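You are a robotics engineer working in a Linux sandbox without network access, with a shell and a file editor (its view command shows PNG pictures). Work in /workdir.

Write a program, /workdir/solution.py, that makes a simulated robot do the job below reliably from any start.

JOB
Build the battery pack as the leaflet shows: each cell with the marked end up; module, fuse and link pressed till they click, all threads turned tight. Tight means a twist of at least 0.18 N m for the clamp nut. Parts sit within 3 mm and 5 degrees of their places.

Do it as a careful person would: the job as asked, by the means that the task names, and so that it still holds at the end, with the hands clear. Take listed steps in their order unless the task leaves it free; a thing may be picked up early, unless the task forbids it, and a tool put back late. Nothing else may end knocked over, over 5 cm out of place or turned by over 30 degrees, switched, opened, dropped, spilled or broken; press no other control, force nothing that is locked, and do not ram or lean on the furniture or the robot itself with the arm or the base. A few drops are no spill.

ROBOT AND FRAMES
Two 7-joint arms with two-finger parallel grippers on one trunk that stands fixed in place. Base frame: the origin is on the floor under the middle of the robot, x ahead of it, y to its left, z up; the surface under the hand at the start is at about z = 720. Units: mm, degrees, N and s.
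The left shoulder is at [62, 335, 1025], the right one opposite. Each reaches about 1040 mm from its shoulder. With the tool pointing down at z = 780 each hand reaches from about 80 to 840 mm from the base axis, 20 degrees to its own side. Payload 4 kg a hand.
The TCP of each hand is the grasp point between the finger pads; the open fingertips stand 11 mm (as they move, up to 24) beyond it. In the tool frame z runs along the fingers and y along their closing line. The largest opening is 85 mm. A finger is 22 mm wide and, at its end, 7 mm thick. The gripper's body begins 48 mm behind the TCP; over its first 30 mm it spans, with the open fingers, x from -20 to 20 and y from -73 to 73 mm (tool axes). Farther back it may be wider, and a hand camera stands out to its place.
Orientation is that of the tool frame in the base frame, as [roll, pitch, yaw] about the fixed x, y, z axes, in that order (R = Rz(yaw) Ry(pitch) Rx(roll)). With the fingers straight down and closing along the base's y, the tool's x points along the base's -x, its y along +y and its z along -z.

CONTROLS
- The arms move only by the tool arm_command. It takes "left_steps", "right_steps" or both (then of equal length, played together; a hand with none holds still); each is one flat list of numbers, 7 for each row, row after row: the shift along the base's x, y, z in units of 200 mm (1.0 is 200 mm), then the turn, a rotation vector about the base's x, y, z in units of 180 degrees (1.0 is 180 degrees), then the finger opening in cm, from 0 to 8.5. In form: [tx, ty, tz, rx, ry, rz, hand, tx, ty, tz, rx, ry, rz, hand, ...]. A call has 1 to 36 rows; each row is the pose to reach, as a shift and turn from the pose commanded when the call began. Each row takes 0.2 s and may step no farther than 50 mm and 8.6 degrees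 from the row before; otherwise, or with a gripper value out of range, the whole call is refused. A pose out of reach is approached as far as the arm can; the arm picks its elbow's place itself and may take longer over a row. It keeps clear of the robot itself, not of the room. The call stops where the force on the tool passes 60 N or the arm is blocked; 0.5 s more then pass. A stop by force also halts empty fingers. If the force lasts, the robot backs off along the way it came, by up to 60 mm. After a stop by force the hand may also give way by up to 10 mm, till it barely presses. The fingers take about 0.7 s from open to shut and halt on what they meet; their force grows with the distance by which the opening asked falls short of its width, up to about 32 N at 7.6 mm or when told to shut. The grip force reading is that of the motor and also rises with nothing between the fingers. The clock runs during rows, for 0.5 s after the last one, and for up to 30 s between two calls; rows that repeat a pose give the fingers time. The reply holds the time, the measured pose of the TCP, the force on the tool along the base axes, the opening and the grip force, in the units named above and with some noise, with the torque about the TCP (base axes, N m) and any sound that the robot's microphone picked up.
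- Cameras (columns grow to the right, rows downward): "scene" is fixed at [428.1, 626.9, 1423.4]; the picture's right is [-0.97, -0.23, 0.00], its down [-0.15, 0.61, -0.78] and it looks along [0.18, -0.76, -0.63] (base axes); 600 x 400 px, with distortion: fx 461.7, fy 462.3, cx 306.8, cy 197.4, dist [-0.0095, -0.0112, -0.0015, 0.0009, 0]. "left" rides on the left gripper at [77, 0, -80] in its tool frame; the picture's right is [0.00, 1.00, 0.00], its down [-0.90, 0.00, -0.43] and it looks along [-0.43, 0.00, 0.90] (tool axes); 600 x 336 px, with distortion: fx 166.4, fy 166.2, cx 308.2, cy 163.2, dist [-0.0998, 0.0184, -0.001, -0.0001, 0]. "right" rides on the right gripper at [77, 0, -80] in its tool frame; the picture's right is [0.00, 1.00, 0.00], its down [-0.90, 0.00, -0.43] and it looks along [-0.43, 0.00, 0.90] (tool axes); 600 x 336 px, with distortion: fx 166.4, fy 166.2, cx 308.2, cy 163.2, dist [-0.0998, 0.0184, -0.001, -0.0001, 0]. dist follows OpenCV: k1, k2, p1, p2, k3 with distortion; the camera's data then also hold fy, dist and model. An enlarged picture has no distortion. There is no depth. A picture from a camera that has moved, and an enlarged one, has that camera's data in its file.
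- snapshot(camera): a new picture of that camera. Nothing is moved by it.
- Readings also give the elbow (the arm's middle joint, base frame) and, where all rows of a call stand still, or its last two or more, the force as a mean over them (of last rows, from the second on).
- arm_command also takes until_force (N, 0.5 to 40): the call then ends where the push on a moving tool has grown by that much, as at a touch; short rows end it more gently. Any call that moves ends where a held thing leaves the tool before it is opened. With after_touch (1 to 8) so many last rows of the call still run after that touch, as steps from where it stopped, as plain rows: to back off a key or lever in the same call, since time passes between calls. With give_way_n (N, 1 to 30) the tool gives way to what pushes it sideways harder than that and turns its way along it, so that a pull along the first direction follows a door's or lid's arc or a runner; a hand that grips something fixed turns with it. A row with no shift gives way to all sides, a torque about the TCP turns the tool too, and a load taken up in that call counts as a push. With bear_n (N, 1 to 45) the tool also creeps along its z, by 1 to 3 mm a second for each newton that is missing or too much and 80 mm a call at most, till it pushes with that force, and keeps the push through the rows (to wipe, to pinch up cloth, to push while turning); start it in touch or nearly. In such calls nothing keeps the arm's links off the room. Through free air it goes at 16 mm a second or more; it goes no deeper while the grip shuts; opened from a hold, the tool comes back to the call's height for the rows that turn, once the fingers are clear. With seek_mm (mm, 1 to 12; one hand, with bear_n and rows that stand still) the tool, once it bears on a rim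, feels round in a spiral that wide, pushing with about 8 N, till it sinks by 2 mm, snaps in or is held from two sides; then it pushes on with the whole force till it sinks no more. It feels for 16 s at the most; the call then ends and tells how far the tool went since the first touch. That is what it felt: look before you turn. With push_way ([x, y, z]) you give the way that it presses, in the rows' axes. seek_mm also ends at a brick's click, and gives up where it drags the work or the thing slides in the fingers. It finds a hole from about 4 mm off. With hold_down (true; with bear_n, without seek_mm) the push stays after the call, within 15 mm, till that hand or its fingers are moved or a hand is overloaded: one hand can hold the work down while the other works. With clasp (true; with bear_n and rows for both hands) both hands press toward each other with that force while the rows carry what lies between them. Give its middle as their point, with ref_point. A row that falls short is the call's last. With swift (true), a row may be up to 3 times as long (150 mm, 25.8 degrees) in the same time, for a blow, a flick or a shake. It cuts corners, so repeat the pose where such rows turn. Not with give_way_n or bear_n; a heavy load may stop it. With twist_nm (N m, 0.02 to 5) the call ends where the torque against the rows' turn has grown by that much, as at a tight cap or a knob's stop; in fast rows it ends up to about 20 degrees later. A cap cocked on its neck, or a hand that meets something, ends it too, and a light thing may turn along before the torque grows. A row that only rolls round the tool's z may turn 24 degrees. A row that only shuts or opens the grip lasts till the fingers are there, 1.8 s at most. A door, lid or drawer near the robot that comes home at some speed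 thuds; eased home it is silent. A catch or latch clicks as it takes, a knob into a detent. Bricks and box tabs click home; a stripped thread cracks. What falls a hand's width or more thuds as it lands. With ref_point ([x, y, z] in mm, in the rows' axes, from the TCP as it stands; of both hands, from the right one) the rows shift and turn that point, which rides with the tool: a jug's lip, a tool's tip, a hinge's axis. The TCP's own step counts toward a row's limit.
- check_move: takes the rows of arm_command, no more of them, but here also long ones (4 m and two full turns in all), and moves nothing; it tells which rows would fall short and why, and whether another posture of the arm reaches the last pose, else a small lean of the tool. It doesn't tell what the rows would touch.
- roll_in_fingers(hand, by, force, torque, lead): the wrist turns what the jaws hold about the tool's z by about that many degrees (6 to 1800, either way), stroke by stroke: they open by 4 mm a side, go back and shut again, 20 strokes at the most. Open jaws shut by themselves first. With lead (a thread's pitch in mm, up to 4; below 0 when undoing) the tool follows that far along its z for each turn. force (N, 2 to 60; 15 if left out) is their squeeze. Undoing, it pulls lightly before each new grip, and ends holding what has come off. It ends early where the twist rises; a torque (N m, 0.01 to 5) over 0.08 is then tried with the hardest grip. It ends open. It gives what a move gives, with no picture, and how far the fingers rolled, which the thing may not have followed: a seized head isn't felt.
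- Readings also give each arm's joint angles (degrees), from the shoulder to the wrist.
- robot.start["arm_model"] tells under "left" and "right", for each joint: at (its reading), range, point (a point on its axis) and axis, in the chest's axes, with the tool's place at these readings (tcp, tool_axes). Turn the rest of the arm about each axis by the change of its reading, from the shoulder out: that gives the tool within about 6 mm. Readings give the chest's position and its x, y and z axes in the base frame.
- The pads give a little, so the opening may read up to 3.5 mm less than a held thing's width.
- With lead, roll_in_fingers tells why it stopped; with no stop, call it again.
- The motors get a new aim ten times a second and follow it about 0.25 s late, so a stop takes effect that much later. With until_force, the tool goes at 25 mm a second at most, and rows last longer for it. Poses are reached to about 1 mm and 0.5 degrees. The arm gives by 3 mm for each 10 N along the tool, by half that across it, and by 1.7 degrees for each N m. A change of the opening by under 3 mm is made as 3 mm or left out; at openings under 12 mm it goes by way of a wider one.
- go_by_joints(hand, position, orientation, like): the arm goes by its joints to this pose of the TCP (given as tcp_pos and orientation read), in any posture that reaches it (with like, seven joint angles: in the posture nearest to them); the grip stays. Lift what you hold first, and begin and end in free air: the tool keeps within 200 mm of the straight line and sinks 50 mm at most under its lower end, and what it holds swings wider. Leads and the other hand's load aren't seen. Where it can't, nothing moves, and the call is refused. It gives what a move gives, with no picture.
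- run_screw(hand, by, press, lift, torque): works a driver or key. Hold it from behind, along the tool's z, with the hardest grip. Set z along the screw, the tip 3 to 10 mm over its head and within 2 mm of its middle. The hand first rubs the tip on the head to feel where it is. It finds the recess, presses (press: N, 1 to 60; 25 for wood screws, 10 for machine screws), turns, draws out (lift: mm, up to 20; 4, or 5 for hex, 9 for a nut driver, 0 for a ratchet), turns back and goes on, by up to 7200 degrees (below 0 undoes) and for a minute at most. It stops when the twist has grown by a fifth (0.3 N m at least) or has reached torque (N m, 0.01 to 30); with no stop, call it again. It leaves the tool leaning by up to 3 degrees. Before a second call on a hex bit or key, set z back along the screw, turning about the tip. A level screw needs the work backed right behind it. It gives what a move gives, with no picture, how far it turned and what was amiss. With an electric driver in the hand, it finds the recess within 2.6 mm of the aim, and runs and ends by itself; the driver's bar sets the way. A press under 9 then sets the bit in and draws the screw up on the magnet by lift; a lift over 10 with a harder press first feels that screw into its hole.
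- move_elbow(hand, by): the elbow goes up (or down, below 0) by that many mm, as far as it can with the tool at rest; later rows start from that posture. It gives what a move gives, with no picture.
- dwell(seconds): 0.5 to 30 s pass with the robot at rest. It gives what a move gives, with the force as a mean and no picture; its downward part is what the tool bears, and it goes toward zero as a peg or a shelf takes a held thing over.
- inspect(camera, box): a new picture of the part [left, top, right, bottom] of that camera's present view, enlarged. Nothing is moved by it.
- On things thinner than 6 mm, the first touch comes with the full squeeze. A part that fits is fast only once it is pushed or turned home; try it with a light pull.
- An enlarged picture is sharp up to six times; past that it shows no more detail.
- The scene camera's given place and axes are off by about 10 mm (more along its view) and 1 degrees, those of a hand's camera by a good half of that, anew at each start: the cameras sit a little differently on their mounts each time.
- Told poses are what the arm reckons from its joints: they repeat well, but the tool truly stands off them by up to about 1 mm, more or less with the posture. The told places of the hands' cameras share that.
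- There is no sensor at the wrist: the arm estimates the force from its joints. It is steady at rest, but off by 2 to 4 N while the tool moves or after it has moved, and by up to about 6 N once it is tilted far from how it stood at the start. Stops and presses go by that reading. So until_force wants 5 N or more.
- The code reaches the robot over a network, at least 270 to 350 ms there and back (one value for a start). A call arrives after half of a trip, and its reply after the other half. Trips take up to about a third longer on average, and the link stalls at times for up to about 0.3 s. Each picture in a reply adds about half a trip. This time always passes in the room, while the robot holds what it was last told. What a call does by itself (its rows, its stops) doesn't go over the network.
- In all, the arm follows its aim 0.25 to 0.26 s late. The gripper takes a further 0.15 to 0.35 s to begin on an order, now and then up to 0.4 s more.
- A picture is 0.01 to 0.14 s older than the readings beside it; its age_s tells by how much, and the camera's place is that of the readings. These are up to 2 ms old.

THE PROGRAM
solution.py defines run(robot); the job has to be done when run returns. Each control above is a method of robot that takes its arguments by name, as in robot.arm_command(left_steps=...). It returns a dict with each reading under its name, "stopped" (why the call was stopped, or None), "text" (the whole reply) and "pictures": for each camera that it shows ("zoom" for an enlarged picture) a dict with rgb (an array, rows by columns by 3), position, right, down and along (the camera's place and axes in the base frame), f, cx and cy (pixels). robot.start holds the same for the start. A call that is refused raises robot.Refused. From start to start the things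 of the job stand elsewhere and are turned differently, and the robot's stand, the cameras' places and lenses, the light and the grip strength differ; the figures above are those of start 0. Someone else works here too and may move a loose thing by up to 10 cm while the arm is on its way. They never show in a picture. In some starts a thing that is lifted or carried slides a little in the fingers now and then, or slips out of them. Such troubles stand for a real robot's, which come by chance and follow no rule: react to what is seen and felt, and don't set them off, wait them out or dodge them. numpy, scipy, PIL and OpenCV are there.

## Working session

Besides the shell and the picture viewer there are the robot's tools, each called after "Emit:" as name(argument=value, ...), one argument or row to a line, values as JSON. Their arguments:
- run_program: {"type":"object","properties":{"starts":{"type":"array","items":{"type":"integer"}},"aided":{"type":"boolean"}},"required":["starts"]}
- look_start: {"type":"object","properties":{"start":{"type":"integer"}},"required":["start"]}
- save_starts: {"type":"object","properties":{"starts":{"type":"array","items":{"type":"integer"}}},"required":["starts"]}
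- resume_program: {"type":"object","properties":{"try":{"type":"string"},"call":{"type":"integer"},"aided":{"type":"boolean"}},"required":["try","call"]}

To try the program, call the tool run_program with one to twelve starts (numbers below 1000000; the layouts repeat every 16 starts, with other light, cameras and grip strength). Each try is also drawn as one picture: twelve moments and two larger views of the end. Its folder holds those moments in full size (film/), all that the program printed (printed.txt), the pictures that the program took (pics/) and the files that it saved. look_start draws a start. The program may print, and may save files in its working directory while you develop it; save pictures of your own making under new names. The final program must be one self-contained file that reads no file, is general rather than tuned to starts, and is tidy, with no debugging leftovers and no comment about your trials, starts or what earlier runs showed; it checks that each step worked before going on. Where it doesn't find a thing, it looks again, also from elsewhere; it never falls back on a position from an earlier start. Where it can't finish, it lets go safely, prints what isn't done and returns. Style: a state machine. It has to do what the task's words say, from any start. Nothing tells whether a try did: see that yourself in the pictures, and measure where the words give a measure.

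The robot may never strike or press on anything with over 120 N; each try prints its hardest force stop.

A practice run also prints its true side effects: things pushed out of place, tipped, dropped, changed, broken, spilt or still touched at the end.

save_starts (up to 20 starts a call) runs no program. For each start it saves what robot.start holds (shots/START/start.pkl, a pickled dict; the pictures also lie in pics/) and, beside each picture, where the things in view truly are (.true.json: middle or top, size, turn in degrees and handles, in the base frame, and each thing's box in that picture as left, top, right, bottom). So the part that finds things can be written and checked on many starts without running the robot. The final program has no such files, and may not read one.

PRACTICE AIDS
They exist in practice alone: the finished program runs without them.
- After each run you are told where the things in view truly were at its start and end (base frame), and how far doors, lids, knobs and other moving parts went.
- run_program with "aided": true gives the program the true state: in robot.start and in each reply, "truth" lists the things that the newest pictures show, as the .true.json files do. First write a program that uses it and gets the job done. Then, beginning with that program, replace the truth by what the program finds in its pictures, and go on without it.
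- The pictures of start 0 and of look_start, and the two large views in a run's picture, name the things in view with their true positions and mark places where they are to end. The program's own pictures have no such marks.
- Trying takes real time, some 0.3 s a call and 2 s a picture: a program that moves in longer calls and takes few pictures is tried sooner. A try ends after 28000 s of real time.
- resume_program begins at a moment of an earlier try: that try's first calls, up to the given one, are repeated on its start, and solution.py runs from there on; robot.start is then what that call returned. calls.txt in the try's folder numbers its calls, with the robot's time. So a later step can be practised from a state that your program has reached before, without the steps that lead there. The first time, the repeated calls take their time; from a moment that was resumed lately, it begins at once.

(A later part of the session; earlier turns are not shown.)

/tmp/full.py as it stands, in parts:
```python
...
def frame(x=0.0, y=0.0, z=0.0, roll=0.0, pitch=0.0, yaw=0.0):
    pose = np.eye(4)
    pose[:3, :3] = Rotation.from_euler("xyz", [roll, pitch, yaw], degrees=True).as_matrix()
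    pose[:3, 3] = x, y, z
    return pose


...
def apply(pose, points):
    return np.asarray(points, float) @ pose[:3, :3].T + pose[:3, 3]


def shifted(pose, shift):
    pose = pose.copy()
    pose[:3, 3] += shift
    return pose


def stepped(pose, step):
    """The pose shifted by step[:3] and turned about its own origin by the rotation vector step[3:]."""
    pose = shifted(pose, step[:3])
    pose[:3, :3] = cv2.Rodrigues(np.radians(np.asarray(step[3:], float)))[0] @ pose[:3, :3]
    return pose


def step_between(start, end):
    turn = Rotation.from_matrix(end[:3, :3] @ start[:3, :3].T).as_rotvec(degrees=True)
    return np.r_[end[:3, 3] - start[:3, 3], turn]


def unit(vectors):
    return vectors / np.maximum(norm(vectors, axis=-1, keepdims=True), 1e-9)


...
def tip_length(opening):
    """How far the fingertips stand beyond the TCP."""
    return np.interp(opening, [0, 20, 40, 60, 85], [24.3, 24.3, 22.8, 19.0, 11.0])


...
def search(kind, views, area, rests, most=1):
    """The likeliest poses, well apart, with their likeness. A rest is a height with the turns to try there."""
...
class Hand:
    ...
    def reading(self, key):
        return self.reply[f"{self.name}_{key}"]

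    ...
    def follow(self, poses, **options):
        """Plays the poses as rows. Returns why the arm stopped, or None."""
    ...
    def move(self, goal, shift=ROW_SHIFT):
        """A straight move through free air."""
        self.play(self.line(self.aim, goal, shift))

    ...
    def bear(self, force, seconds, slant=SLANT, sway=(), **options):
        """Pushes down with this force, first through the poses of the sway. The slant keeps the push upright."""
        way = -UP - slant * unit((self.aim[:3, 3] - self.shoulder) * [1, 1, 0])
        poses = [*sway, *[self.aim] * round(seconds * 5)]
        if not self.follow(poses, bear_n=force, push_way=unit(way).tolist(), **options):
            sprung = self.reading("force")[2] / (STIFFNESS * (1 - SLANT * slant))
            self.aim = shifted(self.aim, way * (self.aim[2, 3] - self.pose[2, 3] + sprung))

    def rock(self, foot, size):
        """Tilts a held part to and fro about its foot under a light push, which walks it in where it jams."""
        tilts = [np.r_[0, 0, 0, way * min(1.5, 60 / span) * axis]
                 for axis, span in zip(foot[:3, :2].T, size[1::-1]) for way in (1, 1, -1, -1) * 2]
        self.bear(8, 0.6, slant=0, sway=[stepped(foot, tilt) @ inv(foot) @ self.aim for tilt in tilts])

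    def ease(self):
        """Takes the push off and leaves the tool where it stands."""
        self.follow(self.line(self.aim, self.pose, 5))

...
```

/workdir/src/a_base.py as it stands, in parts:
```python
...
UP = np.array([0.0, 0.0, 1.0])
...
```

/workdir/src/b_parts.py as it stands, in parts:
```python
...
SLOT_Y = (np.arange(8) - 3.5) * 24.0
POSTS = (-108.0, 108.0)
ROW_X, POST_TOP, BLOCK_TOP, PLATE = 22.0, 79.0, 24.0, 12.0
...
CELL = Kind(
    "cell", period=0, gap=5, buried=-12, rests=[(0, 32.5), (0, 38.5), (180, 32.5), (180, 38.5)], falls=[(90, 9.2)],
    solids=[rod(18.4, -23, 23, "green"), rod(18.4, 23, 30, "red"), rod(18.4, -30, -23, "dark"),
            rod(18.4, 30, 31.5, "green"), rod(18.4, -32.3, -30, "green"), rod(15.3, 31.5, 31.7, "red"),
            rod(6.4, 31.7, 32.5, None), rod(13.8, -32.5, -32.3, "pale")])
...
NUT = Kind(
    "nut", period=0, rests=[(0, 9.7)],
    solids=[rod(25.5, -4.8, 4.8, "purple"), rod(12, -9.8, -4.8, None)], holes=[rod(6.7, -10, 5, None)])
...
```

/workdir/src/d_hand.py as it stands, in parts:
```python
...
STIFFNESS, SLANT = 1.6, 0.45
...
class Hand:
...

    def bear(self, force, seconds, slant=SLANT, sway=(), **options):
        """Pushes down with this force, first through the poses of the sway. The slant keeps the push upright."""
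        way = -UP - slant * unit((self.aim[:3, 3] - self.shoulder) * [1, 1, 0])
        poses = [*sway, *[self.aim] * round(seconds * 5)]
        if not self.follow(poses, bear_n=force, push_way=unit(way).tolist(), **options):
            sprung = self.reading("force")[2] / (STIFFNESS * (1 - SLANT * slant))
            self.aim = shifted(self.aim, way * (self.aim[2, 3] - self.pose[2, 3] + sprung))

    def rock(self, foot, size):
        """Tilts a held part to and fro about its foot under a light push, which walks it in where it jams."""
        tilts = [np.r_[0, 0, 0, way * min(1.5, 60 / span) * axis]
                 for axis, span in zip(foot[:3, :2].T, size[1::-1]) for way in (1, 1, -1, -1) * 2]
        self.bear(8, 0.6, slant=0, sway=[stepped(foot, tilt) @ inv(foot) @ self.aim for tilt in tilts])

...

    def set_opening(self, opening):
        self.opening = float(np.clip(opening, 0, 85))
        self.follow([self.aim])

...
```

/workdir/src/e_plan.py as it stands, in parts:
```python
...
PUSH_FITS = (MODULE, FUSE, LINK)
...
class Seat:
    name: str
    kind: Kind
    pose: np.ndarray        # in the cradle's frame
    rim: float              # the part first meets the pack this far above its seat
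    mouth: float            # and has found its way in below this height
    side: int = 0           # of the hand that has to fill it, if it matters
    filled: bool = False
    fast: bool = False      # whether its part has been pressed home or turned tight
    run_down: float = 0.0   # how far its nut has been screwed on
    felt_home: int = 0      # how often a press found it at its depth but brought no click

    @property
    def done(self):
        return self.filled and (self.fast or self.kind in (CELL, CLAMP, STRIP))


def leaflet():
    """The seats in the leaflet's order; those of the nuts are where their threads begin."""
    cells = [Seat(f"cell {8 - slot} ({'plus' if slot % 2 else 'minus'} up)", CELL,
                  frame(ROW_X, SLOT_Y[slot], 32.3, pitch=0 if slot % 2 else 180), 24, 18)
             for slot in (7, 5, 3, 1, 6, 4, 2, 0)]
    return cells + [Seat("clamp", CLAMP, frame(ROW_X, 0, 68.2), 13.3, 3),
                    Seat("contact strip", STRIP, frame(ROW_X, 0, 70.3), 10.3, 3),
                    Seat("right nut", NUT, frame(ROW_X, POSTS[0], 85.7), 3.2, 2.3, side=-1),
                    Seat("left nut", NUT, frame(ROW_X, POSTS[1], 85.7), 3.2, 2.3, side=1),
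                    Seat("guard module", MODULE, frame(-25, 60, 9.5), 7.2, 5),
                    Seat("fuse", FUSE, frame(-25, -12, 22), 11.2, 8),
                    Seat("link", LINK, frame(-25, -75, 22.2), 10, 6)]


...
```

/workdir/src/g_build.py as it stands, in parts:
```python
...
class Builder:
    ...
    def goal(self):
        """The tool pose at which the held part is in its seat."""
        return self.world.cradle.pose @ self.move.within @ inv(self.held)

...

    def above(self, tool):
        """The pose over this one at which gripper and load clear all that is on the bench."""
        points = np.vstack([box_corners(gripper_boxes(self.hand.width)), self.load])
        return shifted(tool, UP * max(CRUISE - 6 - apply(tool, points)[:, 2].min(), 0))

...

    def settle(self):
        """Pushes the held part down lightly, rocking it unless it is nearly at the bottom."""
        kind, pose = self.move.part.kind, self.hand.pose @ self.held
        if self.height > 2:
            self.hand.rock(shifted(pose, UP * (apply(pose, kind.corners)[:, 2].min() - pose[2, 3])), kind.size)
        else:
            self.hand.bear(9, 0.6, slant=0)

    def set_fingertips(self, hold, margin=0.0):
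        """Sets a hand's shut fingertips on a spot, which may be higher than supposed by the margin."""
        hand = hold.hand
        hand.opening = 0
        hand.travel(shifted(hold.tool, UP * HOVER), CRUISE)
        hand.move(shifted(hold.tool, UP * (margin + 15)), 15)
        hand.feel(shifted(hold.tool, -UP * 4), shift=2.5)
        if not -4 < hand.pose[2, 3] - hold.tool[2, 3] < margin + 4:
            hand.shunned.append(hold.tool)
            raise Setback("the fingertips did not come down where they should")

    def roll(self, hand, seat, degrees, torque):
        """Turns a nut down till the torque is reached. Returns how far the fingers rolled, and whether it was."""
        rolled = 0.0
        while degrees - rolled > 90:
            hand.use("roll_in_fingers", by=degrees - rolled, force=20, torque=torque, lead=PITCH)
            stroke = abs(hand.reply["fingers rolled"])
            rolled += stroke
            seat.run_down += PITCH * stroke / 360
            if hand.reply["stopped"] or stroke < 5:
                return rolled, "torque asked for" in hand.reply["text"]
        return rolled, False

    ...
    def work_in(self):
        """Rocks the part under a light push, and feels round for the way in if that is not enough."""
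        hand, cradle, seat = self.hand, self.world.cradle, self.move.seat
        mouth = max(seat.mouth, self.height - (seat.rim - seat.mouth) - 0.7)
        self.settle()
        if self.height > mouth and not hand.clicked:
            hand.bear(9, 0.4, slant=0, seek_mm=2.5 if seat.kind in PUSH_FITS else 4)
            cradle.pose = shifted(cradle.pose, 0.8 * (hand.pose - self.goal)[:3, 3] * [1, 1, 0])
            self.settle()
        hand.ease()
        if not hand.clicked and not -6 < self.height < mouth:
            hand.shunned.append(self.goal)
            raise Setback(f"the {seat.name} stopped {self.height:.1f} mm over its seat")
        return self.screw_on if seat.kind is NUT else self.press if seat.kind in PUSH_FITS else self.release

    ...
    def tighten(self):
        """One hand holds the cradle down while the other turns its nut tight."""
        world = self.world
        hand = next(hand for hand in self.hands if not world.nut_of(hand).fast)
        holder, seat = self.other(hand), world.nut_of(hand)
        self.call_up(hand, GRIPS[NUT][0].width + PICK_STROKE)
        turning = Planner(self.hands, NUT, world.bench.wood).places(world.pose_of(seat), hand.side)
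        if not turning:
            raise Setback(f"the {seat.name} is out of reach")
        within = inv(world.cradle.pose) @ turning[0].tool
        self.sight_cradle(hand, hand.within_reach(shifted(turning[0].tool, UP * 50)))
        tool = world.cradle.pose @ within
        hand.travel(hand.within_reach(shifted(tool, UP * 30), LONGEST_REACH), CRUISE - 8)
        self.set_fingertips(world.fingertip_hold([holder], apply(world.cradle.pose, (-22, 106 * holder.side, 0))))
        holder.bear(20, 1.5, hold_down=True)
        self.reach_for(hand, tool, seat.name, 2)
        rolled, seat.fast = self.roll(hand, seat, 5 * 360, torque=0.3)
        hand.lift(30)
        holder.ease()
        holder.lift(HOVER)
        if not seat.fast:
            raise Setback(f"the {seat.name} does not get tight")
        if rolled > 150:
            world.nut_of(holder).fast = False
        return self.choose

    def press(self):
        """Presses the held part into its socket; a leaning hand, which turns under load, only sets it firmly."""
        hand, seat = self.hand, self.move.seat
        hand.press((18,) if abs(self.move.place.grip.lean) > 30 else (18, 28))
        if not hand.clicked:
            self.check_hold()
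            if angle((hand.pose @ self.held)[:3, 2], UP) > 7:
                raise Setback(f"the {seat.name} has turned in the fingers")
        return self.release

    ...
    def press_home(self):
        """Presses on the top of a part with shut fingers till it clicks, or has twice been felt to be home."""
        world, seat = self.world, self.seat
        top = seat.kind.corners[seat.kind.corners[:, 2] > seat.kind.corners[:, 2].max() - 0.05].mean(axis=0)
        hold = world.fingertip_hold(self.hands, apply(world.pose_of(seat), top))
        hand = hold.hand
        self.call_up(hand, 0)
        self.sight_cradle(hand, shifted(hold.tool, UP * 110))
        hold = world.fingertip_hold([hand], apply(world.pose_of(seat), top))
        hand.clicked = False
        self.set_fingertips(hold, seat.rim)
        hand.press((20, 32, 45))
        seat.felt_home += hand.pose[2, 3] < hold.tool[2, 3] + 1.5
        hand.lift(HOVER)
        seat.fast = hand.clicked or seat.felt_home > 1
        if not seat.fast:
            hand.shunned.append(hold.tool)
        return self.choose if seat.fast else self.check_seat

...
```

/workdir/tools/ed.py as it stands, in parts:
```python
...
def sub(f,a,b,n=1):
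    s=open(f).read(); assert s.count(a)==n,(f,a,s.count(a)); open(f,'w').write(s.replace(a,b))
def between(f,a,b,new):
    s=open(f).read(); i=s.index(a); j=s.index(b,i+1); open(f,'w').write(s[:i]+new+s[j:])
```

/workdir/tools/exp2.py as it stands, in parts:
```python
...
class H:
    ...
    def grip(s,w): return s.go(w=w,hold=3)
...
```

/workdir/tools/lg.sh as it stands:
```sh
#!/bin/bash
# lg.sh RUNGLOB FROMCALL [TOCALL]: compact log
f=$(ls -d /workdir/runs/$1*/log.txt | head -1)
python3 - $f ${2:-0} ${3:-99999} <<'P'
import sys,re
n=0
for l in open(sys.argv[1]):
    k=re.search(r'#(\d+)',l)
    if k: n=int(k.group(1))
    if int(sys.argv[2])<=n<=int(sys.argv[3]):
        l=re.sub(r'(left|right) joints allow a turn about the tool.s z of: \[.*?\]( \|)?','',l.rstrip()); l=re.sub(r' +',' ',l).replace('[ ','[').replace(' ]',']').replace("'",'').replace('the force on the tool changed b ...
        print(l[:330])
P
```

```bash
cd /workdir; for s in 433 447; do echo == $s; n=$(grep -n "does not get tight" runs/041_start$s/log.txt | head -1 | cut -d: -f1); sed -n "$((n-6)),$((n+1))p" runs/041_start$s/log.txt | cut -c1-420; done; echo; for s in 432 444; do echo == $s; n=$(grep -n "shut to 0" runs/041_start$s/log.txt | head -1 | cut -d: -f1); sed -n "$((n-12)),$((n+1))p" runs/041_start$s/log.txt | cut -c1-330; done
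```

```text
== 433
  #514 t1342 r {'until_force': 8} p[ 695.1 -151.9  830.8] w33.9 F[ 1 -1  1] e[-0.2 -0.7  0.4] 
  #515 t1400 r roll_in_fingers{'by': 1800.0, 'force': 20, 'torque': 0.3, 'lead': 1.0} p[ 693.5 -150.6  830.2] w39.5 F[ 0 -1  0]  fingers rolled: 588.0 | strokes: 6 | stopped: it turns too hard, or the strokes slip, at about 0.26 N m
    tq [0.2, 0.15, 0.17] [('cradle', [673, -43, 765], -90.0), ('clamp', [693, -42, 793], 0), ('strip', [692, -42, 805], 0), ('nut', [693, 64, 810], 0), ('nut', [693, -150, 810], 0)]
  #517 t1402 r  p[ 693.6 -150.4  860.2] w33.6 F[ 0  0 -1] e[0.1 0.2 0. ] 
  #518 t1404 l  p[653.   63.8 758.3] w0.0 F[1 2 2] e[0.1 0.  0.1] 
  #519 t1406 l  p[653.6  63.9 818.2] w0.0 F[-1  2  0] e[0.7 0.1 0. ] 
PRINT Setback in tighten: the right nut does not get tight
  truth [('cradle', [673, -43, 765], 0), ('cell', [693, -103, 764], 0), ('cell', [693, -78, 764], 180), ('cell', [693, -54, 764], 0), ('cell', [693, 18, 764], 180), ('cell', [693, -6, 764], 0), ('cell', [693, -30, 764], 180), ('cell', [693, 42, 764], 0), ('cell', [694, -126, 764], 180), ('clamp', [693, -42, 793], 0), ('strip', [692, -42, 805], 0), ('nut', [693, 64, 810], 0), ('nut', [693, -150, 810], 0), ('module', [
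== 447
  #535 t1366 r {'until_force': 8} p[ 705.  -112.   831.2] w34.0 F[1 0 1] e[-1.1 -0.4  0.5] 
  #536 t1426 r roll_in_fingers{'by': 1800.0, 'force': 20, 'torque': 0.3, 'lead': 1.0} p[ 704.  -112.7  828.8] w39.5 F[0 1 1]  fingers rolled: 588.0 | strokes: 6 | stopped: it turns too hard, or the strokes slip, at about 0.28 N m
    tq [-0.03, 0.26, -0.09] [('cradle', [684, -4, 765], -90.0), ('clamp', [704, -4, 793], 0), ('strip', [704, -4, 805], 0), ('nut', [703, -112, 809], 0), ('nut', [704, 102, 810], 0)]
  #538 t1428 r  p[ 703.8 -112.7  859.1] w33.5 F[1 0 0] e[-0.2  0.   0.3] 
  #539 t1429 l  p[664.8 102.4 758.7] w0.0 F[-1  3  2] e[ 0.6 -1.   0.8] 
  #540 t1432 l  p[664.6 103.8 818.7] w0.0 F[-1  3  1] e[0.4 0.4 0.8] 
PRINT Setback in tighten: the right nut does not get tight
  truth [('cradle', [684, -4, 765], 0), ('cell', [704, 32, 764], 0), ('cell', [704, -88, 764], 180), ('cell', [703, -64, 764], 0), ('cell', [704, 8, 764], 180), ('cell', [704, -40, 764], 180), ('cell', [704, 56, 764], 180), ('cell', [704, -16, 764], 0), ('cell', [704, 80, 764], 0), ('clamp', [704, -4, 793], 0), ('strip', [704, -4, 805], 0), ('nut', [703, -112, 810], 0), ('nut', [704, 102, 810], 0), ('module', [680, -

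== 432
  #521 t1456 l  p[665.8  24.9 860. ] w34.0 F[2 0 0] e[-0.1  0.2 -0.2] 
  #522 t1458 r  p[ 610.5 -183.2  757.6] w0.0 F[ 0 -2 -1] e[1.1 0.5 1.9] 
  #523 t1460 r  p[ 611.1 -183.4  818. ] w0.0 F[ 0 -2 -1] e[1.7 0.3 2.3] 
CHOOSE #523 t1460
FETCH #523 t1460 guard module>guard module [ 773.44 -475.13  728.3 ] r+15/-95:2.0 r+15/-3:0.2
  #525 t1468 l  p[ 399.8  519.4 1019.4] w34.0 F[1 0 0] e[-0.2 -0.6 -0.2] 
  #527 t1473 r  p[ 766.9 -472.   815.9] w32.8 F[ 1 -3  0] e[-0.8 -0.4 -0.4] 
  fit 528_p21 confirm guard module step [ 0.23  0.6   0.01 -0.   -0.   -0.07] [0.85 0.93] err [-0.33  0.46 -0.29] tilt 0.0/0
  #529 t1474 r  p[ 767.7 -470.7  801.3] w32.8 F[ 0 -1  0] e[-0.3  0.3 -0. ] 
  #530 t1477 r {'until_force': 8} p[ 767.5 -471.2  755.9] w32.8 F[ 1 -2  1] e[-0.5 -0.2 -0.4] 
  #531 t1479 r  p[ 767.5 -471.2  755.8] w0.0 F[ 1 -3  0] e[-0.5 -0.2 -0.5] 
  #532 t1481 r  p[ 767.5 -471.2  755.9] w32.8 F[ 1 -2  1] e[-0.5 -0.2 -0.4] 
PRINT Setback in fetch: the fingers shut to 0 mm, not to 24 mm
  truth [('cradle', [641, -82, 765], 0), ('cell', [660, -95, 764], 0), ('cell', [656, -167, 764], 180), ('cell', [659, -119, 764], 180), ('cell', [662, -71, 764], 180), ('cell', [667, 1, 764], 0), ('cell', [665, -23, 764], 180), ('cell', [664, -47, 764], 0), ('cell', [657, -143, 764], 0), ('clamp', [661, -84, 793], 0), ('strip',
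== 444
  #830 t2066 r  p[ 399.8 -519.7 1019.2] w85.2 F[ 0 -1 -1] e[-0.2  0.3 -0.1] 
  #832 t2070 l  p[560.7 122.6 867.1] w85.2 F[ 1 -1  1] e[ 0.4 -0.  -0.5] 
  #835 t2077 l  p[530.5 153.7 867.7] w85.2 F[ 2 -1  1] e[0.4 0.2 0.1] 
  fit 836_p25 confirm guard module step [ 1.71  0.53 -2.2   0.41 -0.45 -0.42] [0.71 0.69] err [ 2.22 -0.72 -2.46] tilt 1.2/0
CHOOSE #836 t2077
FETCH #836 t2077 guard module>guard module [592.23 121.28 728.3 ] l-15/90:0.0 l-15/171:0.2
  #838 t2084 l  p[586.1 124.2 816.5] w33.2 F[2 1 2] e[-0.1 -0.1  0.1] 
  fit 839_p26 confirm guard module step [-2.13 -1.9  -0.    0.   -0.    0.21] [0.83 1.  ] err [ 0.1  -2.62 -0.3 ] tilt 0.0/0
  #840 t2086 l  p[583.9 122.6 800.9] w33.2 F[2 1 1] e[-0.2  0.2 -0.5] 
  #841 t2089 l {'until_force': 8} p[584.2 121.8 756.8] w33.2 F[ 3 -1  2] e[ 0.1 -0.6  0.4] 
  #842 t2090 l  p[583.9 121.9 756.6] w0.0 F[ 3 -1  2] e[-0.2 -0.5  0.2] 
  #843 t2092 l  p[583.9 121.9 756.6] w32.8 F[ 3 -1  2] e[-0.2 -0.5  0.2] 
PRINT Setback in fetch: the fingers shut to 0 mm, not to 24 mm
  truth [('cradle', [678, 7, 765], 0), ('cell', [693, -31, 764], 180), ('cell', [696, -7, 764], 0), ('cell', [703, 40, 764], 0), ('cell', [707, 64, 764], 180), ('cell', [689, -55, 764], 0), ('cell', [700, 17, 764], 180), ('cell', [710, 87, 764], 0), ('cell', [686, -78, 764], 180), ('clamp', [698, 4, 793], 0), ('strip', [698, 5, 
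```

```bash
cd /workdir; for s in 432 444; do echo == $s; grep -n "truth\|tq" runs/041_start$s/log.txt | grep -o "^[0-9]*\|('module[^)]*)" | tr '\n' ' ' | cut -c1-1500; echo; grep -n "FETCH.*module\|Setback\|confirm guard" runs/041_start$s/log.txt | cut -c1-200; done; ls runs/041_start432 runs/041_start432/pics | tail -30; tools/lg.sh 041_start432 580 600
```

```text
== 432
405 407 452 454 456 472 488 504 518 ('module', [684, -456, 729], 0) 581 ('module', [619, -20, 742], 2) 644 ('module', [619, -20, 742], 1) 689 ('module', [619, -20, 742], 1) 

360:  fit 374_p15 confirm guard module step [-0.11  0.89  0.49 -0.63 -0.04  0.85] [0.85 0.93] err [-0.57 -0.14 -0.28] tilt 1.1/0
509:FETCH #523 t1460 guard module>guard module [ 773.44 -475.13  728.3 ] r+15/-95:2.0 r+15/-3:0.2
512:  fit 528_p21 confirm guard module step [ 0.23  0.6   0.01 -0.   -0.   -0.07] [0.85 0.93] err [-0.33  0.46 -0.29] tilt 0.0/0
517:PRINT Setback in fetch: the fingers shut to 0 mm, not to 24 mm
559:  fit 614_p22 confirm guard module step [ 0.04  0.14  0.12  0.51 -0.93 -0.16] [0.85 0.95] err [-0.41 -0.22 -0.96] tilt 1.3/0
561:FETCH #614 t1609 guard module>guard module [ 683.6  -456.21  728.3 ] r-15/82:0.1 r-15/176:0.2
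563:  fit 617_p23 confirm guard module step [ 0.94 -0.02  0.    0.   -0.   -0.03] [0.86 0.78] err [ 0.54 -0.23 -0.3 ] tilt 0.0/0
== 444
413 415 457 459 461 477 493 509 553 ('module', [661, 36, 749], 0) 572 ('module', [666, 38, 748], 2) 591 ('module', [665, 42, 747], 1) 668 ('module', [665, 61, 748], 2) 687 ('module', [667, 73, 747], 1) 706 ('module', [664, 72, 748], 2) 770 ('module', [577, 214, 729], 35) 

365:  fit 374_p15 confirm guard module step [ 0.29  0.71 -2.68 -1.67 -0.99 -1.3 ] [0.86 0.77] err [ 1.57  0.03 -3.14] tilt 3.5/0
514:FETCH #523 t1420 guard module>[561.23 -74.2 ] [ 670.59 -311.99  728.3 ] r+0/-171:0.1 r+0/90:0.0
517:  fit 528_p21 confirm guard module step [-0.94 -0.8  -0.   -0.    0.    0.04] [0.83 0.94] err [ 0.65 -0.79 -0.3 ] tilt 0.0/0
530:FETCH #539 t1457 guard module>guard module [561.23 -74.2  728.3 ] l-15/-180:0.0 l-15/177:0.2
534:  fit 545_p22 confirm guard module step [ 0.71  2.17 -0.    0.   -0.   -5.22] [0.82 0.84] err [ 1.94 -2.03 -0.3 ] tilt 0.0/0
552:PRINT Setback in work_in: the guard module stopped 6.7 mm over its seat
571:PRINT Setback in work_in: the guard module stopped 6.0 mm over its seat
590:PRINT Setback in work_in: the guard module stopped 5.5 mm over its seat
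644:  fit 688_p23 confirm guard module step [ 1.33  0.11 -1.86 -1.75 -0.94 -0.38] [0.75 0.68] err [ 2.25 -0.65 -1.85] tilt 1.4/0
646:FETCH #688 t1761 guard module>guard module [592.26  73.34 728.3 ] l+15/-90:0.0 l+15/-7:0.3
648:  fit 691_p24 confirm guard module step [ 0.4  -0.38  0.   -0.   -0.    0.16] [0.85 0.94] err [ 2.67 -1.04 -0.3 ] tilt 0.0/0
667:PRINT Setback in work_in: the guard module stopped 5.4 mm over its seat
686:PRINT Setback in work_in: the guard module stopped 5.5 mm over its seat
705:PRINT Setback in work_in: the guard module stopped 5.6 mm over its seat
760:  fit 836_p25 confirm guard module step [ 1.71  0.53 -2.2   0.41 -0.45 -0.42] [0.71 0.69] err [ 2.22 -0.72 -2.46] tilt 1.2/0
762:FETCH #836 t2077 guard module>guard module [592.23 121.28 728.3 ] l-15/90:0.0 l-15/171:0.2
764:  fit 839_p26 confirm guard module step [-2.13 -1.9  -0.    0.   -0.    0.21] [0.83 1.  ] err [ 0.1  -2.62 -0.3 ] tilt 0.0/0
769:PRINT Setback in fetch: the fingers shut to 0 mm, not to 24 mm
730_zoom.json
730_zoom.png
731_zoom.json
731_zoom.png
742_zoom.json
742_zoom.png
745_zoom.json
745_zoom.png
750_zoom.json
750_zoom.png
756_scene.json
756_scene.png
761_zoom.json
761_zoom.png
764_zoom.json
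764_zoom.png
767_zoom.json
767_zoom.png
774_zoom.json
774_zoom.png
783_zoom.json
783_zoom.png
790_zoom.json
790_zoom.png
791_zoom.json
791_zoom.png
800_scene.json
800_scene.png
804_zoom.json
804_zoom.png
 #580 t1557 r p[623.1 -388.9 909.6] w85.2 F[-1 -2 1] e[0.4 0.4 0.1]
 #583 t1561 r p[622.6 -119. 910.1] w85.2 F[0 -4 -1] e[-0.1 0.3 0.6]
 #586 t1564 r p[671.9 -29.5 890.] w85.2 F[-1 -2 -2] e[-0.8 -0.2 0.5]
 #589 t1567 r p[627.9 -82.4 879.8] w85.2 F[-1 -3 -2] e[0. 0.1 0.3]
 #592 t1572 r p[622.2 -117.1 879.3] w85.2 F[-1 -2 -1] e[-0.3 0.5 -0.2]
 #595 t1577 r p[512.8 -99.7 880.] w85.2 F[-1 -3 -2] e[0.3 -0.3 0.5]
 #598 t1581 r p[643. -189.8 909.2] w85.2 F[0 -2 -1] e[0.3 -0.5 -0.3]
```

```bash
cd /workdir; grep -h -A3 "seek_mm" runs/041_start44[34]/log.txt | sed 's/  */ /g' | cut -c1-330 | head -50
```

```text
 #458 t1028 l {'bear_n': 9, 'seek_mm': 4} p[658.1 13.7 830.5] w26.0 F[2 1 1] e[ -6.3 -10.2 -4. ] S[ -5.8 -10.3 -5.2]0.7deg,y-0.2 the left tool went since the first touch: [-7.5, -9.2, -8.5] | stopped in row 2 (left hand): it sank and bears again, or is held from two sides; the commanded pose is now the measured one
 #459 t1029 l {'bear_n': 9} p[659.2 13.1 830.6] w26.0 F[0 2 8] e[ 1.1 -0.6 0.1] S[ 0.2 -2.6 -5.1]1.0deg,y-0.2 
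 #460 t1030 l p[659.6 12.9 830.6] w26.0 F[1 1 3] e[ 0.4 -0.2 0. ] S[ 0.7 -2.8 -5.1]1.2deg,y-0.2 
SCREW_ON #460 t1030
--
 #130 t223 l {'bear_n': 9, 'seek_mm': 4} p[744.9 -22.6 798.7] w18.4 F[ 0 -2 0] e[ -0.1 4.5 -19.7] S[-0.8 4.8 -0.1]1.5deg,y-0.1 the left tool went since the first touch: [-1.9, 4.9, -23.8] | stopped in row 2 (left hand): it sank and bears again, or is held from two sides; the commanded pose is now the measured one
 #131 t225 l {'bear_n': 9} p[744.9 -22.6 798.7] w18.4 F[-3 0 9] e[0. 0. 0.] S[-0.8 1.2 -0.1]1.4deg,y-0.1 
 #132 t226 l p[745. -22.6 798.7] w18.4 F[ 0 -1 2] e[0.1 0. 0. ] S[-0.7 1.2 -0.1]1.4deg,y-0.0 
RELEASE #132 t226
--
 #153 t266 l {'bear_n': 9, 'seek_mm': 4} p[743.6 -70. 797.8] w18.4 F[ 1 -1 1] e[ -2.3 1.3 -17.8] S[-0.2 0.5 0. ]3.8deg,y0.0 the left tool went since the first touch: [-2.2, -0.1, -22.1] | stopped in row 2 (left hand): it sank and bears again, or is held from two sides; the commanded pose is now the measured one
 #154 t267 l {'bear_n': 9} p[743.6 -70. 797.8] w18.4 F[-2 0 8] e[0. 0. 0.] S[ 1.6 -0.6 0. ]3.8deg,y0.0 
 #155 t268 l p[743.7 -69.9 797.8] w18.4 F[ 1 -1 2] e[0.1 0.1 0. ] S[ 1.7 -0.5 0. ]3.8deg,y0.0 
RELEASE #155 t268
--
 #176 t311 l {'bear_n': 9, 'seek_mm': 4} p[ 746.9 -116.6 798.7] w18.4 F[ 2 -1 1] e[ -0.9 4.2 -18.6] S[-1.2 4.2 0.2]0.5deg,y0.3 the left tool went since the first touch: [-2.7, 4.5, -24.0] | stopped in row 2 (left hand): it sank and bears again, or is held from two sides; the commanded pose is now the measured one
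 #177 t313 l {'bear_n': 9} p[ 747.1 -116.7 798.7] w18.4 F[-1 1 8] e[ 0.2 -0.1 0. ] S[-0.2 0.6 0.2]0.5deg,y0.3 
 #178 t314 l p[ 747.1 -116.8 798.7] w18.4 F[ 1 -1 3] e[ 0. -0.1 0. ] S[-0.2 0.5 0.2]0.5deg,y0.3 
RELEASE #178 t314
--
 #323 t606 r {'bear_n': 9, 'seek_mm': 4} p[750.1 -71.7 812.7] w26.9 F[-2 1 -2] e[ 0.3 -3.1 -8.8] S[ 0.2 -3. 0.7]0.6deg,y0.6 the right tool went since the first touch: [-1.0, -4.4, -13.7] | stopped in row 2 (right hand): it sank and bears again, or is held from two sides; the commanded pose is now the measured one
 #324 t608 r {'bear_n': 9} p[750.6 -71.4 812.7] w26.9 F[-7 -1 8] e[0.5 0.3 0. ] S[ 0.6 -0.2 0.7]0.8deg,y0.4 
 #325 t609 r p[750.8 -71.6 812.8] w26.9 F[-4 0 2] e[ 0.2 -0.2 0.1] S[ 0.8 -0.4 0.8]0.7deg,y0.4 
RELEASE #325 t609
--
 #419 t817 r {'bear_n': 9, 'seek_mm': 4} p[ 690. -143. 834.2] w25.7 F[-5 -2 10] e[-2.4 7.7 1.6] S[-2.3 7.7 -0.2]0.2deg,y-2.2 the right tool went since the first touch: [-3.4, 7.4, -3.3]
 #420 t818 r {'bear_n': 9} p[ 690.3 -143. 834.3] w25.7 F[-4 -3 8] e[-2.1 7.7 6.2] S[-0.1 1.5 -0.1]0.2deg,y-2.2 
 #421 t820 r p[ 688.5 -138.2 834.1] w25.7 F[-1 -4 1] e[-1.8 4.8 -0.2] S[-1.8 6.3 -0.3]0.6deg,y-4.6 
SCREW_ON #421 t820
--
 #560 t1517 l {'bear_n': 9, 'seek_mm': 2.5} p[656.2 27.6 774.7] w24.0 F[-1 2 6] e[7. 4.4 3. ] S[7. 4.7 6.3]0.2deg,y-0.8 the left tool went since the first touch: [5.4, 5.8, -1.3]
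 #561 t1521 l {'rock': 8} p[656.2 27.4 774.6] w24.0 F[-2 1 9] e[7. 4.2 3.6] S[1.5 0.7 6.2]0.2deg,y-0.2 
 #562 t1522 l p[660.4 30.5 775.1] w24.0 F[-1 -4 2] e[4.2 3.1 0.5] S[5.4 3.9 6.6]0.3deg,y-0.3 
PRINT Setback in work_in: the guard module stopped 6.7 mm over its seat
--
 #576 t1563 l {'bear_n': 9, 'seek_mm': 2.5} p[665.5 32. 774.1] w24.0 F[-2 -1 9] e[-0.4 2.3 3.8] S[-0.7 2. 5.6]0.5deg,y-0.5 the left tool went since the first touch: [-2.4, 3.6, -1.6]
 #577 t1567 l {'rock': 8} p[665.4 32.3 774.1] w24.0 F[ 0 -2 8] e[-0.5 2.6 5.9] S[-0.2 0.4 5.6]0.7deg,y0.2 
 #578 t1568 l p[664.9 32.9 774.4] w24.0 F[ 3 -6 0] e[-0.5 0.6 0.3] S[-0.5 0.6 5.8]1.6deg,y0.7 
PRINT Setback in work_in: the guard module stopped 6.0 mm over its seat
--
 #592 t1608 l {'bear_n': 9, 'seek_mm': 2.5} p[665. 35. 773.7] w24.0 F[-1 -3 10] e[-1.2 2.6 3.2] S[-1.3 2.3 5.4]0.5deg,y-0.1 the left tool went since the first touch: [-3.1, 3.5, -1.7]
 #593 t1613 l {'rock': 8} p[665. 35.1 773.6] w24.0 F[ 1 -2 8] e[-1.2 2.7 6.1] S[-0.1 0.4 5.2]0.6deg,y-0.2 
 #594 t1614 l p[663.5 36.7 773.8] w24.0 F[ 4 -5 1] e[-1.5 1.6 0.2] S[-1.6 1.6 5.4]1.2deg,y-0.4 
PRINT Setback in work_in: the guard module stopped 5.5 mm over its seat
--
 #707 t1821 l {'bear_n': 9, 'seek_mm': 2.5} p[660.2 48.7 774.9] w24.0 F[-5 -3 10] e[1.9 8.3 4.3] S[1.1 8. 5.3]1.2deg,y-0.4 the left tool went since the first touch: [2.2, 8.4, -0.2]
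 #708 t1825 l {'rock': 8} p[660.4 48.7 774.9] w24.0 F[-2 -4 8] e[2.1 8.3 6.2] S[0.6 1.3 5.3]1.0deg,y-0.6 
 #709 t1827 l p[662.6 56.6 775. ] w24.0 F[-1 -6 1] e[2.2 7.9 0.1] S[2. 8.8 5.3]2.1deg,y-1.3 
PRINT Setback in work_in: the guard module stopped 5.4 mm over its seat
--
```

```bash
cd /workdir; python3 tools/hs.py 041 'module|fuse|link' | cut -c1-260
```

```text
!the fingers shut to 0 mm, not to 24 mm
432 guard mod r-15/176 t5.1 r3.5 b18:-1.0/1.5*
432 fuse  l-55/-3 t8.0 r4.1 b18:4.0/2.1 HOME t4.7 b20:0.3*
432 link  l-55/-4 t0.9 b9:0.8 b18:-0.4/1.4* !PRINT The battery pack is built.
433 guard mod r+15/0 t6.7 r5.3 s4.2(1,0) r3.6 b18:3.2/2.3 b28:1.5/3.1*
433 fuse  r+45/-179 t6.9 r5.0 b18:4.9/2.1 HOME t5.2 b20:0.9*
433 link  r-55/0 t1.6 b9:1.4 b18:0.6/1.8* !PRINT The battery pack is built.
436 guard mod r-15/179 t5.6 r4.4 b18:-0.0/1.8*
436 fuse  r-55/0 t4.6 r2.4 b18:0.1/2.2*
436 link  l-55/0 t0.2 b9:0.0 b18:-0.5/1.7** !PRINT The battery pack is built.
438 guard mod l+15/0 t5.6 r4.8 b18:-0.0/1.2*
438 fuse  r+45/-179 t12.4 r12.4 s5.6(1,-1) r3.8 b18:0.9/1.9*
438 link  r-45/0 t7.0 r0.9 b18:-0.1/1.9* !PRINT The battery pack is built.
439 guard mod r+15/-5 t5.9 r5.3 s5.6(-3,0) r5.6 !the guard module stopped 5.6 mm over its seat
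439 guard mod r+15/-5 t6.3 r5.6 s5.3(-2,2) r5.1 b18:5.1/3.1 b28:1.3/4.1*
439 fuse  r+45/176 t6.4 r4.6 b18:4.4/2.9 HOME t4.9 b20:4.5 b32:0.9*
439 link  l-55/-1 t6.5 r0.2 b18:0.1/2.1 HOME t2.2 b20:0.5* !PRINT The battery pack is built.
440 guard mod r+15/-9 t6.4 r4.9 b18:0.6/1.5*
440 fuse  l-55/-10 t11.7 r11.6 s5.1(-2,1) r3.2 b18:2.0/1.8 HOME t2.7 b20:0.4*
440 link  r-45/-10 t1.5 b9:1.4 b18:1.1/2.4 HOME t1.6 b20:0.6* !PRINT The battery pack is built.
444 guard mod l-15/177 t7.7 r7.6 s6.3(7,5) r6.2 !the guard module stopped 6.7 mm over its seat
444 guard mod l-15/177 t7.0 r6.9 s5.6(-1,2) r5.6 !the guard module stopped 6.0 mm over its seat
444 guard mod l-15/177 t7.0 r7.1 s5.4(-1,2) r5.2 !the guard module stopped 5.5 mm over its seat
444 guard mod l+15/-7 t6.4 r5.4 s5.3/1.2(1,8) r5.3 !the guard module stopped 5.4 mm over its seat
444 guard mod l+15/-7 t6.3 r5.9 s5.6(-0,-0) r5.5 !the guard module stopped 5.5 mm over its seat
444 guard mod l+15/-7 t6.0 r5.7 s5.4(-0,-0) r5.3 !the guard module stopped 5.6 mm over its seat !the fingers shut to 0 mm, not to 24 mm !guard module, fuse, link
447 guard mod r+15/0 t5.7 r5.2 s3.6(-5,1) r3.0 b18:3.2/2.6 b28:0.4/3.2*
447 fuse  r-45/0 t4.5 r2.8 b18:0.7/1.1*
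447 link  l-55/5 t0.7 b9:0.6 b18:0.5/1.8 HOME t1.6 b20:1.1 b32:-0.0* !PRINT The battery pack is built.
```

```bash
cd /workdir; cp -r src bak/src_ctx12a; cat tools/ed.py; PYTHONPATH=tools python3 - <<'P'
from ed import *
sub(B,"POSTS = (-108.0, 108.0)","POSTS = (-107.0, 107.0)")
between(D,"    def bear(self","    def rock(self",'''    def bear(self, force, poses, slant=SLANT, **options):
        """Pushes down with this force while following the poses. The slant keeps the push upright."""
        way = -UP - slant * unit((self.aim[:3, 3] - self.shoulder) * [1, 1, 0])
        if not self.follow(poses, bear_n=force, push_way=unit(way).tolist(), **options):
            sprung = self.reading("force")[2] / (STIFFNESS * (1 - SLANT * slant))
            self.aim = shifted(self.aim, way * (self.aim[2, 3] - self.pose[2, 3] + sprung))
            if "seek_mm" in options:
                self.aim[:2, 3] = self.pose[:2, 3]

''')
sub(D,'''        self.bear(8, 0.6, slant=0, sway=[stepped(foot, tilt) @ inv(foot) @ self.aim for tilt in tilts])''',
'''        self.bear(8, [stepped(foot, tilt) @ inv(foot) @ self.aim for tilt in tilts] + [self.aim] * 3, slant=0)''')
between(D,"    def press(self","    def set_opening",'''    def press(self, forces, goal, foot):
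        """Pushes with one force after the other till there is a click.

        The wrist gives under the load; it is turned back about the foot to the orientation of the goal.
        """
        for force in forces:
            if not self.clicked:
                turn = np.clip(step_between(self.pose, goal) * [0, 0, 0, 1, 1, 0], -2, 2)
                self.bear(force, [stepped(foot, turn) @ inv(foot) @ self.aim] * 12)
        self.ease()

''')
sub(G,"self.hand.bear(9, 0.6, slant=0)","self.hand.bear(9, [self.hand.aim] * 3, slant=0)")
sub(G,"hand.bear(9, 0.4, slant=0, seek_mm=2.5 if seat.kind in PUSH_FITS else 4)","hand.bear(9, [hand.aim] * 2, slant=0, seek_mm=4 if seat.kind is CELL or seat.kind.long else 2.5)")
sub(G,"holder.bear(20, 1.5, hold_down=True)","holder.bear(20, [holder.aim] * 8, hold_down=True)")
sub(G,"hand.press((20, 32, 45))","hand.press((20, 32, 45), hand.pose, hand.pose @ frame(z=tip_length(0)))")
sub(G,"hand.press((18,) if abs(self.move.place.grip.lean) > 30 else (18, 28))",
 "hand.press((12, 18) if abs(self.move.place.grip.lean) > 30 else (12, 17, 22, 27, 32), self.goal, self.foot)")
between(G,"    def settle(self","    def set_fingertips",'''    def settle(self):
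        """Pushes the held part down lightly, rocking it unless it is nearly at the bottom."""
        if self.height > 2:
            self.hand.rock(self.foot, self.move.part.kind.size)
        else:
            self.hand.bear(9, [self.hand.aim] * 3, slant=0)

''')
sub(G,'''    def above(self, tool):''','''    @property
    def foot(self):
        """The held part's frame, shifted down to the level of its lowest point."""
        pose = self.hand.pose @ self.held
        return shifted(pose, UP * (apply(self.hand.pose, self.load)[:, 2].min() - pose[2, 3]))

    def above(self, tool):''')
sub(E,'MODULE, frame(-25, 60, 9.5), 7.2, 5)','MODULE, frame(-25, 60, 9.5), 7.2, 6.1)')
sub(G,"if not hand.clicked and not -6 < self.height < mouth:","if not hand.clicked and not (-3.8 if seat.kind is NUT else -6) < self.height < mouth:")
sub(G,'''                return rolled, "torque asked for" in hand.reply["text"]
''','''                slipped_at = re.search(r"slip, at about ([\\d.]+) N m", hand.reply["text"])
                return rolled, float(slipped_at[1]) > 0.8 * torque if slipped_at else "torque asked for" in hand.reply["text"]
''')
P
grep -h "roll_in_fingers" runs/041*/log.txt runs/040*/log.txt | sed 's/.*fingers rolled: //' | sed 's/^[0-9.]* | strokes: [0-9]* | //' | cut -c1-150 | sort | uniq -c | sort -rn | head -20; tools/lg.sh 041_start445 0 130 | grep -v "^ #" | head -50
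```

```text
E='/workdir/src/e_plan.py'; G='/workdir/src/g_build.py'; D='/workdir/src/d_hand.py'; V='/workdir/src/c_vision.py'; C='/workdir/src/c_view.py'
A='/workdir/src/a_base.py'; B='/workdir/src/b_parts.py'; Z='/workdir/src/c_zbench.py'; W='/workdir/src/f_world.py'
def sub(f,a,b,n=1):
    s=open(f).read(); assert s.count(a)==n,(f,a,s.count(a)); open(f,'w').write(s.replace(a,b))
def between(f,a,b,new):
    s=open(f).read(); i=s.index(a); j=s.index(b,i+1); open(f,'w').write(s[:i]+new+s[j:])
     21 stopped: the twist at the wrist rose to the torque asked for
      7 720.0 | strokes: 5
      6 710.0 | strokes: 5
      4 890.0 | strokes: 6
      4 658.0 | strokes: 5
      3 stopped: the grip shut on nothing
      3 900.0 | strokes: 6
      3 730.0 | strokes: 5
      3 648.0 | strokes: 5
      2 721.0 | strokes: 6
      2 128.0 | strokes: 3
      2 118.0 | strokes: 2
      2 108.0 | strokes: 2
      1 stopped: it turns too hard, or the strokes slip, at about 0.28 N m
      1 stopped: it turns too hard, or the strokes slip, at about 0.27 N m
      1 stopped: it turns too hard, or the strokes slip, at about 0.26 N m
      1 98.0 | strokes: 2
      1 880.0 | strokes: 6
      1 776.0 | strokes: 7
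      1 701.0 | strokes: 6
UNFOLD #0 t0
SURVEY #2 t6
 label (16, array([-3.54, 3.61, 2.19, 0.24]))
 label (16, array([-0.2 , 0.05, 0.24, 0.]))
 label (16, array([6.85, 2.06, -1.28, -0.03]))
 label (8, array([9.18, 4.3 , 0.21, -0.04]))
 label (8, array([9.97, 10.96, 1.33, 0.08]))
 label (13, array([4.98, 17. , 0.9 , -0.02]))
 label (16, array([-0.09, -0.23, 0.47, 0.]))
 label (16, array([0.27, 0.71, -0.02, 0.01]))
 label (8, array([-0.08, -0.18, -0.29, -0.03]))
 label (8, array([-0.11, -0.24, 0.36, 0.01]))
 label (13, array([0.01, 0.16, 0.01, 0.02]))
 label (16, array([-0.98, 0.8 , -0.23, 0.04]))
 label (16, array([-0.17, 1.08, -0.78, -0.05]))
 label (8, array([-0.64, -1.01, -0.3 , -0.04]))
 label (8, array([0.74, -1.63, 0.89, -0.01]))
 label (12, array([2.34, 0.07, 0.27, 0.03]))
 label (16, array([-0.94, 0.93, -0.24, 0.04]))
 label (16, array([-0.17, 1.16, -0.79, -0.05]))
 label (8, array([-0.65, -0.96, -0.29, -0.04]))
 label (8, array([0.75, -1.63, 0.92, -0.01]))
 label (12, array([2.41, 0.03, 0.29, 0.03]))
 label (16, array([-3.23, 2.55, -3.1 , -0.56]))
 label (16, array([0.48, 3.66, -3.1 , -0.95]))
 label (16, array([1.18, 3.61, -1.16, -0.76]))
 label (8, array([3.48, 2.53, 1.06, -0.65]))
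 label (15, array([3.9 , -2.39, 0.03, -0.52]))
 label (16, array([0.05, -0.17, -0.24, 0.03]))
 label (16, array([-0.16, 0.26, 0.3 , -0.03]))
 label (16, array([0.11, -0.16, -0.09, -0.03]))
 label (8, array([0.05, 0.16, -0.2 , 0.02]))
 label (13, array([-0.02, -0.09, 0.1 , 0.02]))
 label (16, array([-0.72, -0.32, -0.47, 0.04]))
 label (16, array([-0.44, 0.25, -0.06, 0.02]))
 label (16, array([-0.02, 0.22, -0.15, 0.]))
 label (8, array([0.5 , 0.34, 0. , 0.03]))
 label (13, array([0.7 , -0.69, 0.22, 0.02]))
 label (16, array([-0.66, -0.28, -0.46, 0.03]))
 label (16, array([-0.37, 0.21, -0.02, 0.02]))
 label (16, array([-0.03, 0.18, -0.18, 0.]))
 label (8, array([0.45, 0.4 , -0.03, 0.03]))
 label (13, array([0.63, -0.66, 0.18, 0.02]))
CHOOSE #89 t108
FETCH #89 t108 cell>cell 1 (plus up) [663.39 345.78 758.06] l-15/134:0.0 l-15/-119:1.2
 fit 94_p1 confirm cell step [0.73 -0.89 -0.01 -0. -0. -0.] [0.39 0.74] err [3.12 -2.11 0.05] tilt 0.0/0
INSERT #98 t158
 label (7, array([1.34, 1.85, 0.6 , 0.08]))
 fit 102_o1 check_hold cell step [-1.97 -0.02 -1.4 -0. 0.02 -0.] [0.68] err [3.66 2.24 0.73] tilt 0.1/0
PRINT Setback in insert: the cell 1 (plus up) met something over its seat
```

```bash
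cd /workdir; ls tools; sed -n 8,36p runs/041_start445/calls.txt | cut -c1-150; tools/lg.sh 041_start445 89 125 | cut -c1-220
```

```text
__pycache__
at.sh
build.sh
cal.pkl
calload.py
ck.py
dev.py
devrun.py
ed.py
exp2.py
exp_base.py
exp_cal.py
exp_push.py
geo.py
holds.py
hs.py
ins.py
lg.sh
meas.py
mont.py
near.py
opt.json
opt.sh
p_map.py
p_only.py
p_peel.py
pal.npy
plotw.py
py
refit.py
showfit.py
sm.sh
stat.py
t_cal.py
t_close.py
t_dims.py
t_find.py
t_mod.py
t_pad.py
t_plan.py
t_strip.py
t_world.py
world.pkl
x0_right.npy
8 12.9 s check_move
9 15.9 s arm_command
10 16.2 s inspect
11 16.7 s check_move
12 18.9 s arm_command
13 19.2 s inspect
14 19.8 s check_move
15 21.9 s arm_command
16 22.2 s inspect
17 22.9 s check_move
18 24.7 s arm_command
19 25.0 s inspect
20 25.4 s inspect
21 25.9 s inspect
22 26.3 s check_move
23 29.3 s arm_command
24 29.6 s inspect
25 30.0 s inspect
26 30.5 s inspect
27 30.9 s check_move
28 33.7 s arm_command
29 34.0 s inspect
30 34.5 s inspect
31 34.9 s inspect
32 35.4 s check_move
33 38.4 s arm_command
34 38.7 s inspect
35 39.1 s inspect
36 39.6 s inspect
CHOOSE #89 t108
FETCH #89 t108 cell>cell 1 (plus up) [663.39 345.78 758.06] l-15/134:0.0 l-15/-119:1.2
 #91 t145 r p[400. -520.3 1019.8] w85.2 F[-2 2 0] e[0. -0.3 0.4]
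 #93 t150 l p[660.9 347.8 852.6] w27.2 F[0 -1 -2] e[-0.4 -0.1 0.1]
 fit 94_p1 confirm cell step [0.73 -0.89 -0.01 -0. -0. -0.] [0.39 0.74] err [3.12 -2.11 0.05] tilt 0.0/0
 #95 t152 l p[662.7 346.5 837.7] w27.2 F[0 -1 -2] e[0.7 -0.5 0.2]
 #96 t155 l {uf8} p[662.3 346.8 792.3] w27.2 F[1 -1 -2] e[0.3 -0.2 -0.2]
 #97 t156 l p[662.3 346.8 792.2] w18.4 F[1 -1 -2] e[0.3 -0.2 -0.3]
 #98 t158 l p[662. 347.1 852.4] w18.4 F[-1 -1 -3] e[-0. 0.1 -0.1]
INSERT #98 t158
 #100 t163 l p[682.2 134.2 898.4] w18.4 F[1 0 -1] e[0.4 0.4 -0.3]
 label (7, array([1.34, 1.85, 0.6 , 0.08]))
 fit 102_o1 check_hold cell step [-1.97 -0.02 -1.4 -0. 0.02 -0.] [0.68] err [3.66 2.24 0.73] tilt 0.1/0
 #104 t167 l p[764.4 177.6 897.9] w18.4 F[-1 0 -2] e[0.2 -0. 0.]
 #105 t168 l p[763.9 176.9 853.7] w18.4 F[-1 0 0] e[-0.3 -0.7 0.4]
 #106 t171 l {uf8} p[764.1 176.5 831.2] w18.4 F[-2 -1 0] e[-0.1 -1.1 6.4] S[-0. -1. 32.9]0.2deg,y-0.1 STOP7: TOUCH
PRINT Setback in insert: the cell 1 (plus up) met something over its seat
 truth [(cradle, [742, 93, 765], 0), (cell, [659, 439, 758], 0), (cell, [782, 401, 752], 0), (cell, [660, 393, 758], 0), (cell, [710, 394, 758], 180), (cell, [764, 176, 797], 0), (cell, [711, 348, 758], 180), (cell, [667
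RECOVER #106 t171
 #107 t172 l p[764.1 176.8 831.5] w18.4 F[-1 0 -1] e[0. 0.3 0.3]
 #108 t174 l p[764. 177.2 878.] w18.4 F[0 -1 -1] e[-0.1 0.7 0.4]
 #109 t175 r p[400.1 -520.2 1019.7] w85.2 F[-2 0 -1] e[0.1 0.1 -0.1]
INSERT #109 t175
 #111 t178 l p[684.4 137.5 897.7] w18.4 F[-1 0 0] e[0.2 -0.1 -0.2]
 label (7, array([0.03, -0.09, 0.67, -0.01]))
 fit 113_o2 check_hold cell step [-0.45 -0. -0.01 -0. -0.05 -0.] [0.66] err [2.85 1.99 0.73] tilt 0.3/0
 #115 t181 l p[764.4 177.8 898.4] w18.4 F[0 0 -1] e[-0.1 -0.1 0.4]
 #116 t182 l p[764.3 178. 853.4] w18.4 F[-1 -1 0] e[-0.2 0.1 -0.]
 #117 t185 l {uf8} p[764.7 177.6 831.6] w18.4 F[-1 0 0] e[0.2 -0.3 6.7] S[0.4 -0.2 33.2]0.4deg,y-0.1 STOP7: TOUCH
PRINT Setback in insert: the cell 1 (plus up) met something over its seat
 truth [(cradle, [742, 93, 765], 0), (cell, [659, 439, 758], 0), (cell, [782, 401, 752], 0), (cell, [660, 393, 758], 0), (cell, [710, 394, 758], 180), (cell, [765, 177, 798], 1), (cell, [711, 348, 758], 180), (cell, [667
RECOVER #117 t185
 #118 t186 l p[764.8 177.8 831.7] w18.4 F[-1 0 0] e[0.1 0.2 0.1]
 #119 t188 l p[764.7 177.8 877.8] w18.4 F[-2 -1 -1] e[0. 0.2 0.2]
 #120 t189 r p[400.1 -520.2 1019.7] w85.2 F[-2 1 -1] e[0. 0. 0.]
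INSERT #120 t189
 #122 t192 l p[684.5 138. 897.9] w18.4 F[0 0 1] e[0. 0.1 -0.1]
 label (7, array([-0.08, 0.03, 0.69, 0.]))
 fit 124_o3 check_hold cell step [-0.2 -0. 0.16 -0. -0.05 -0.] [0.65] err [3.17 1.28 0.44] tilt 0.2/0
```

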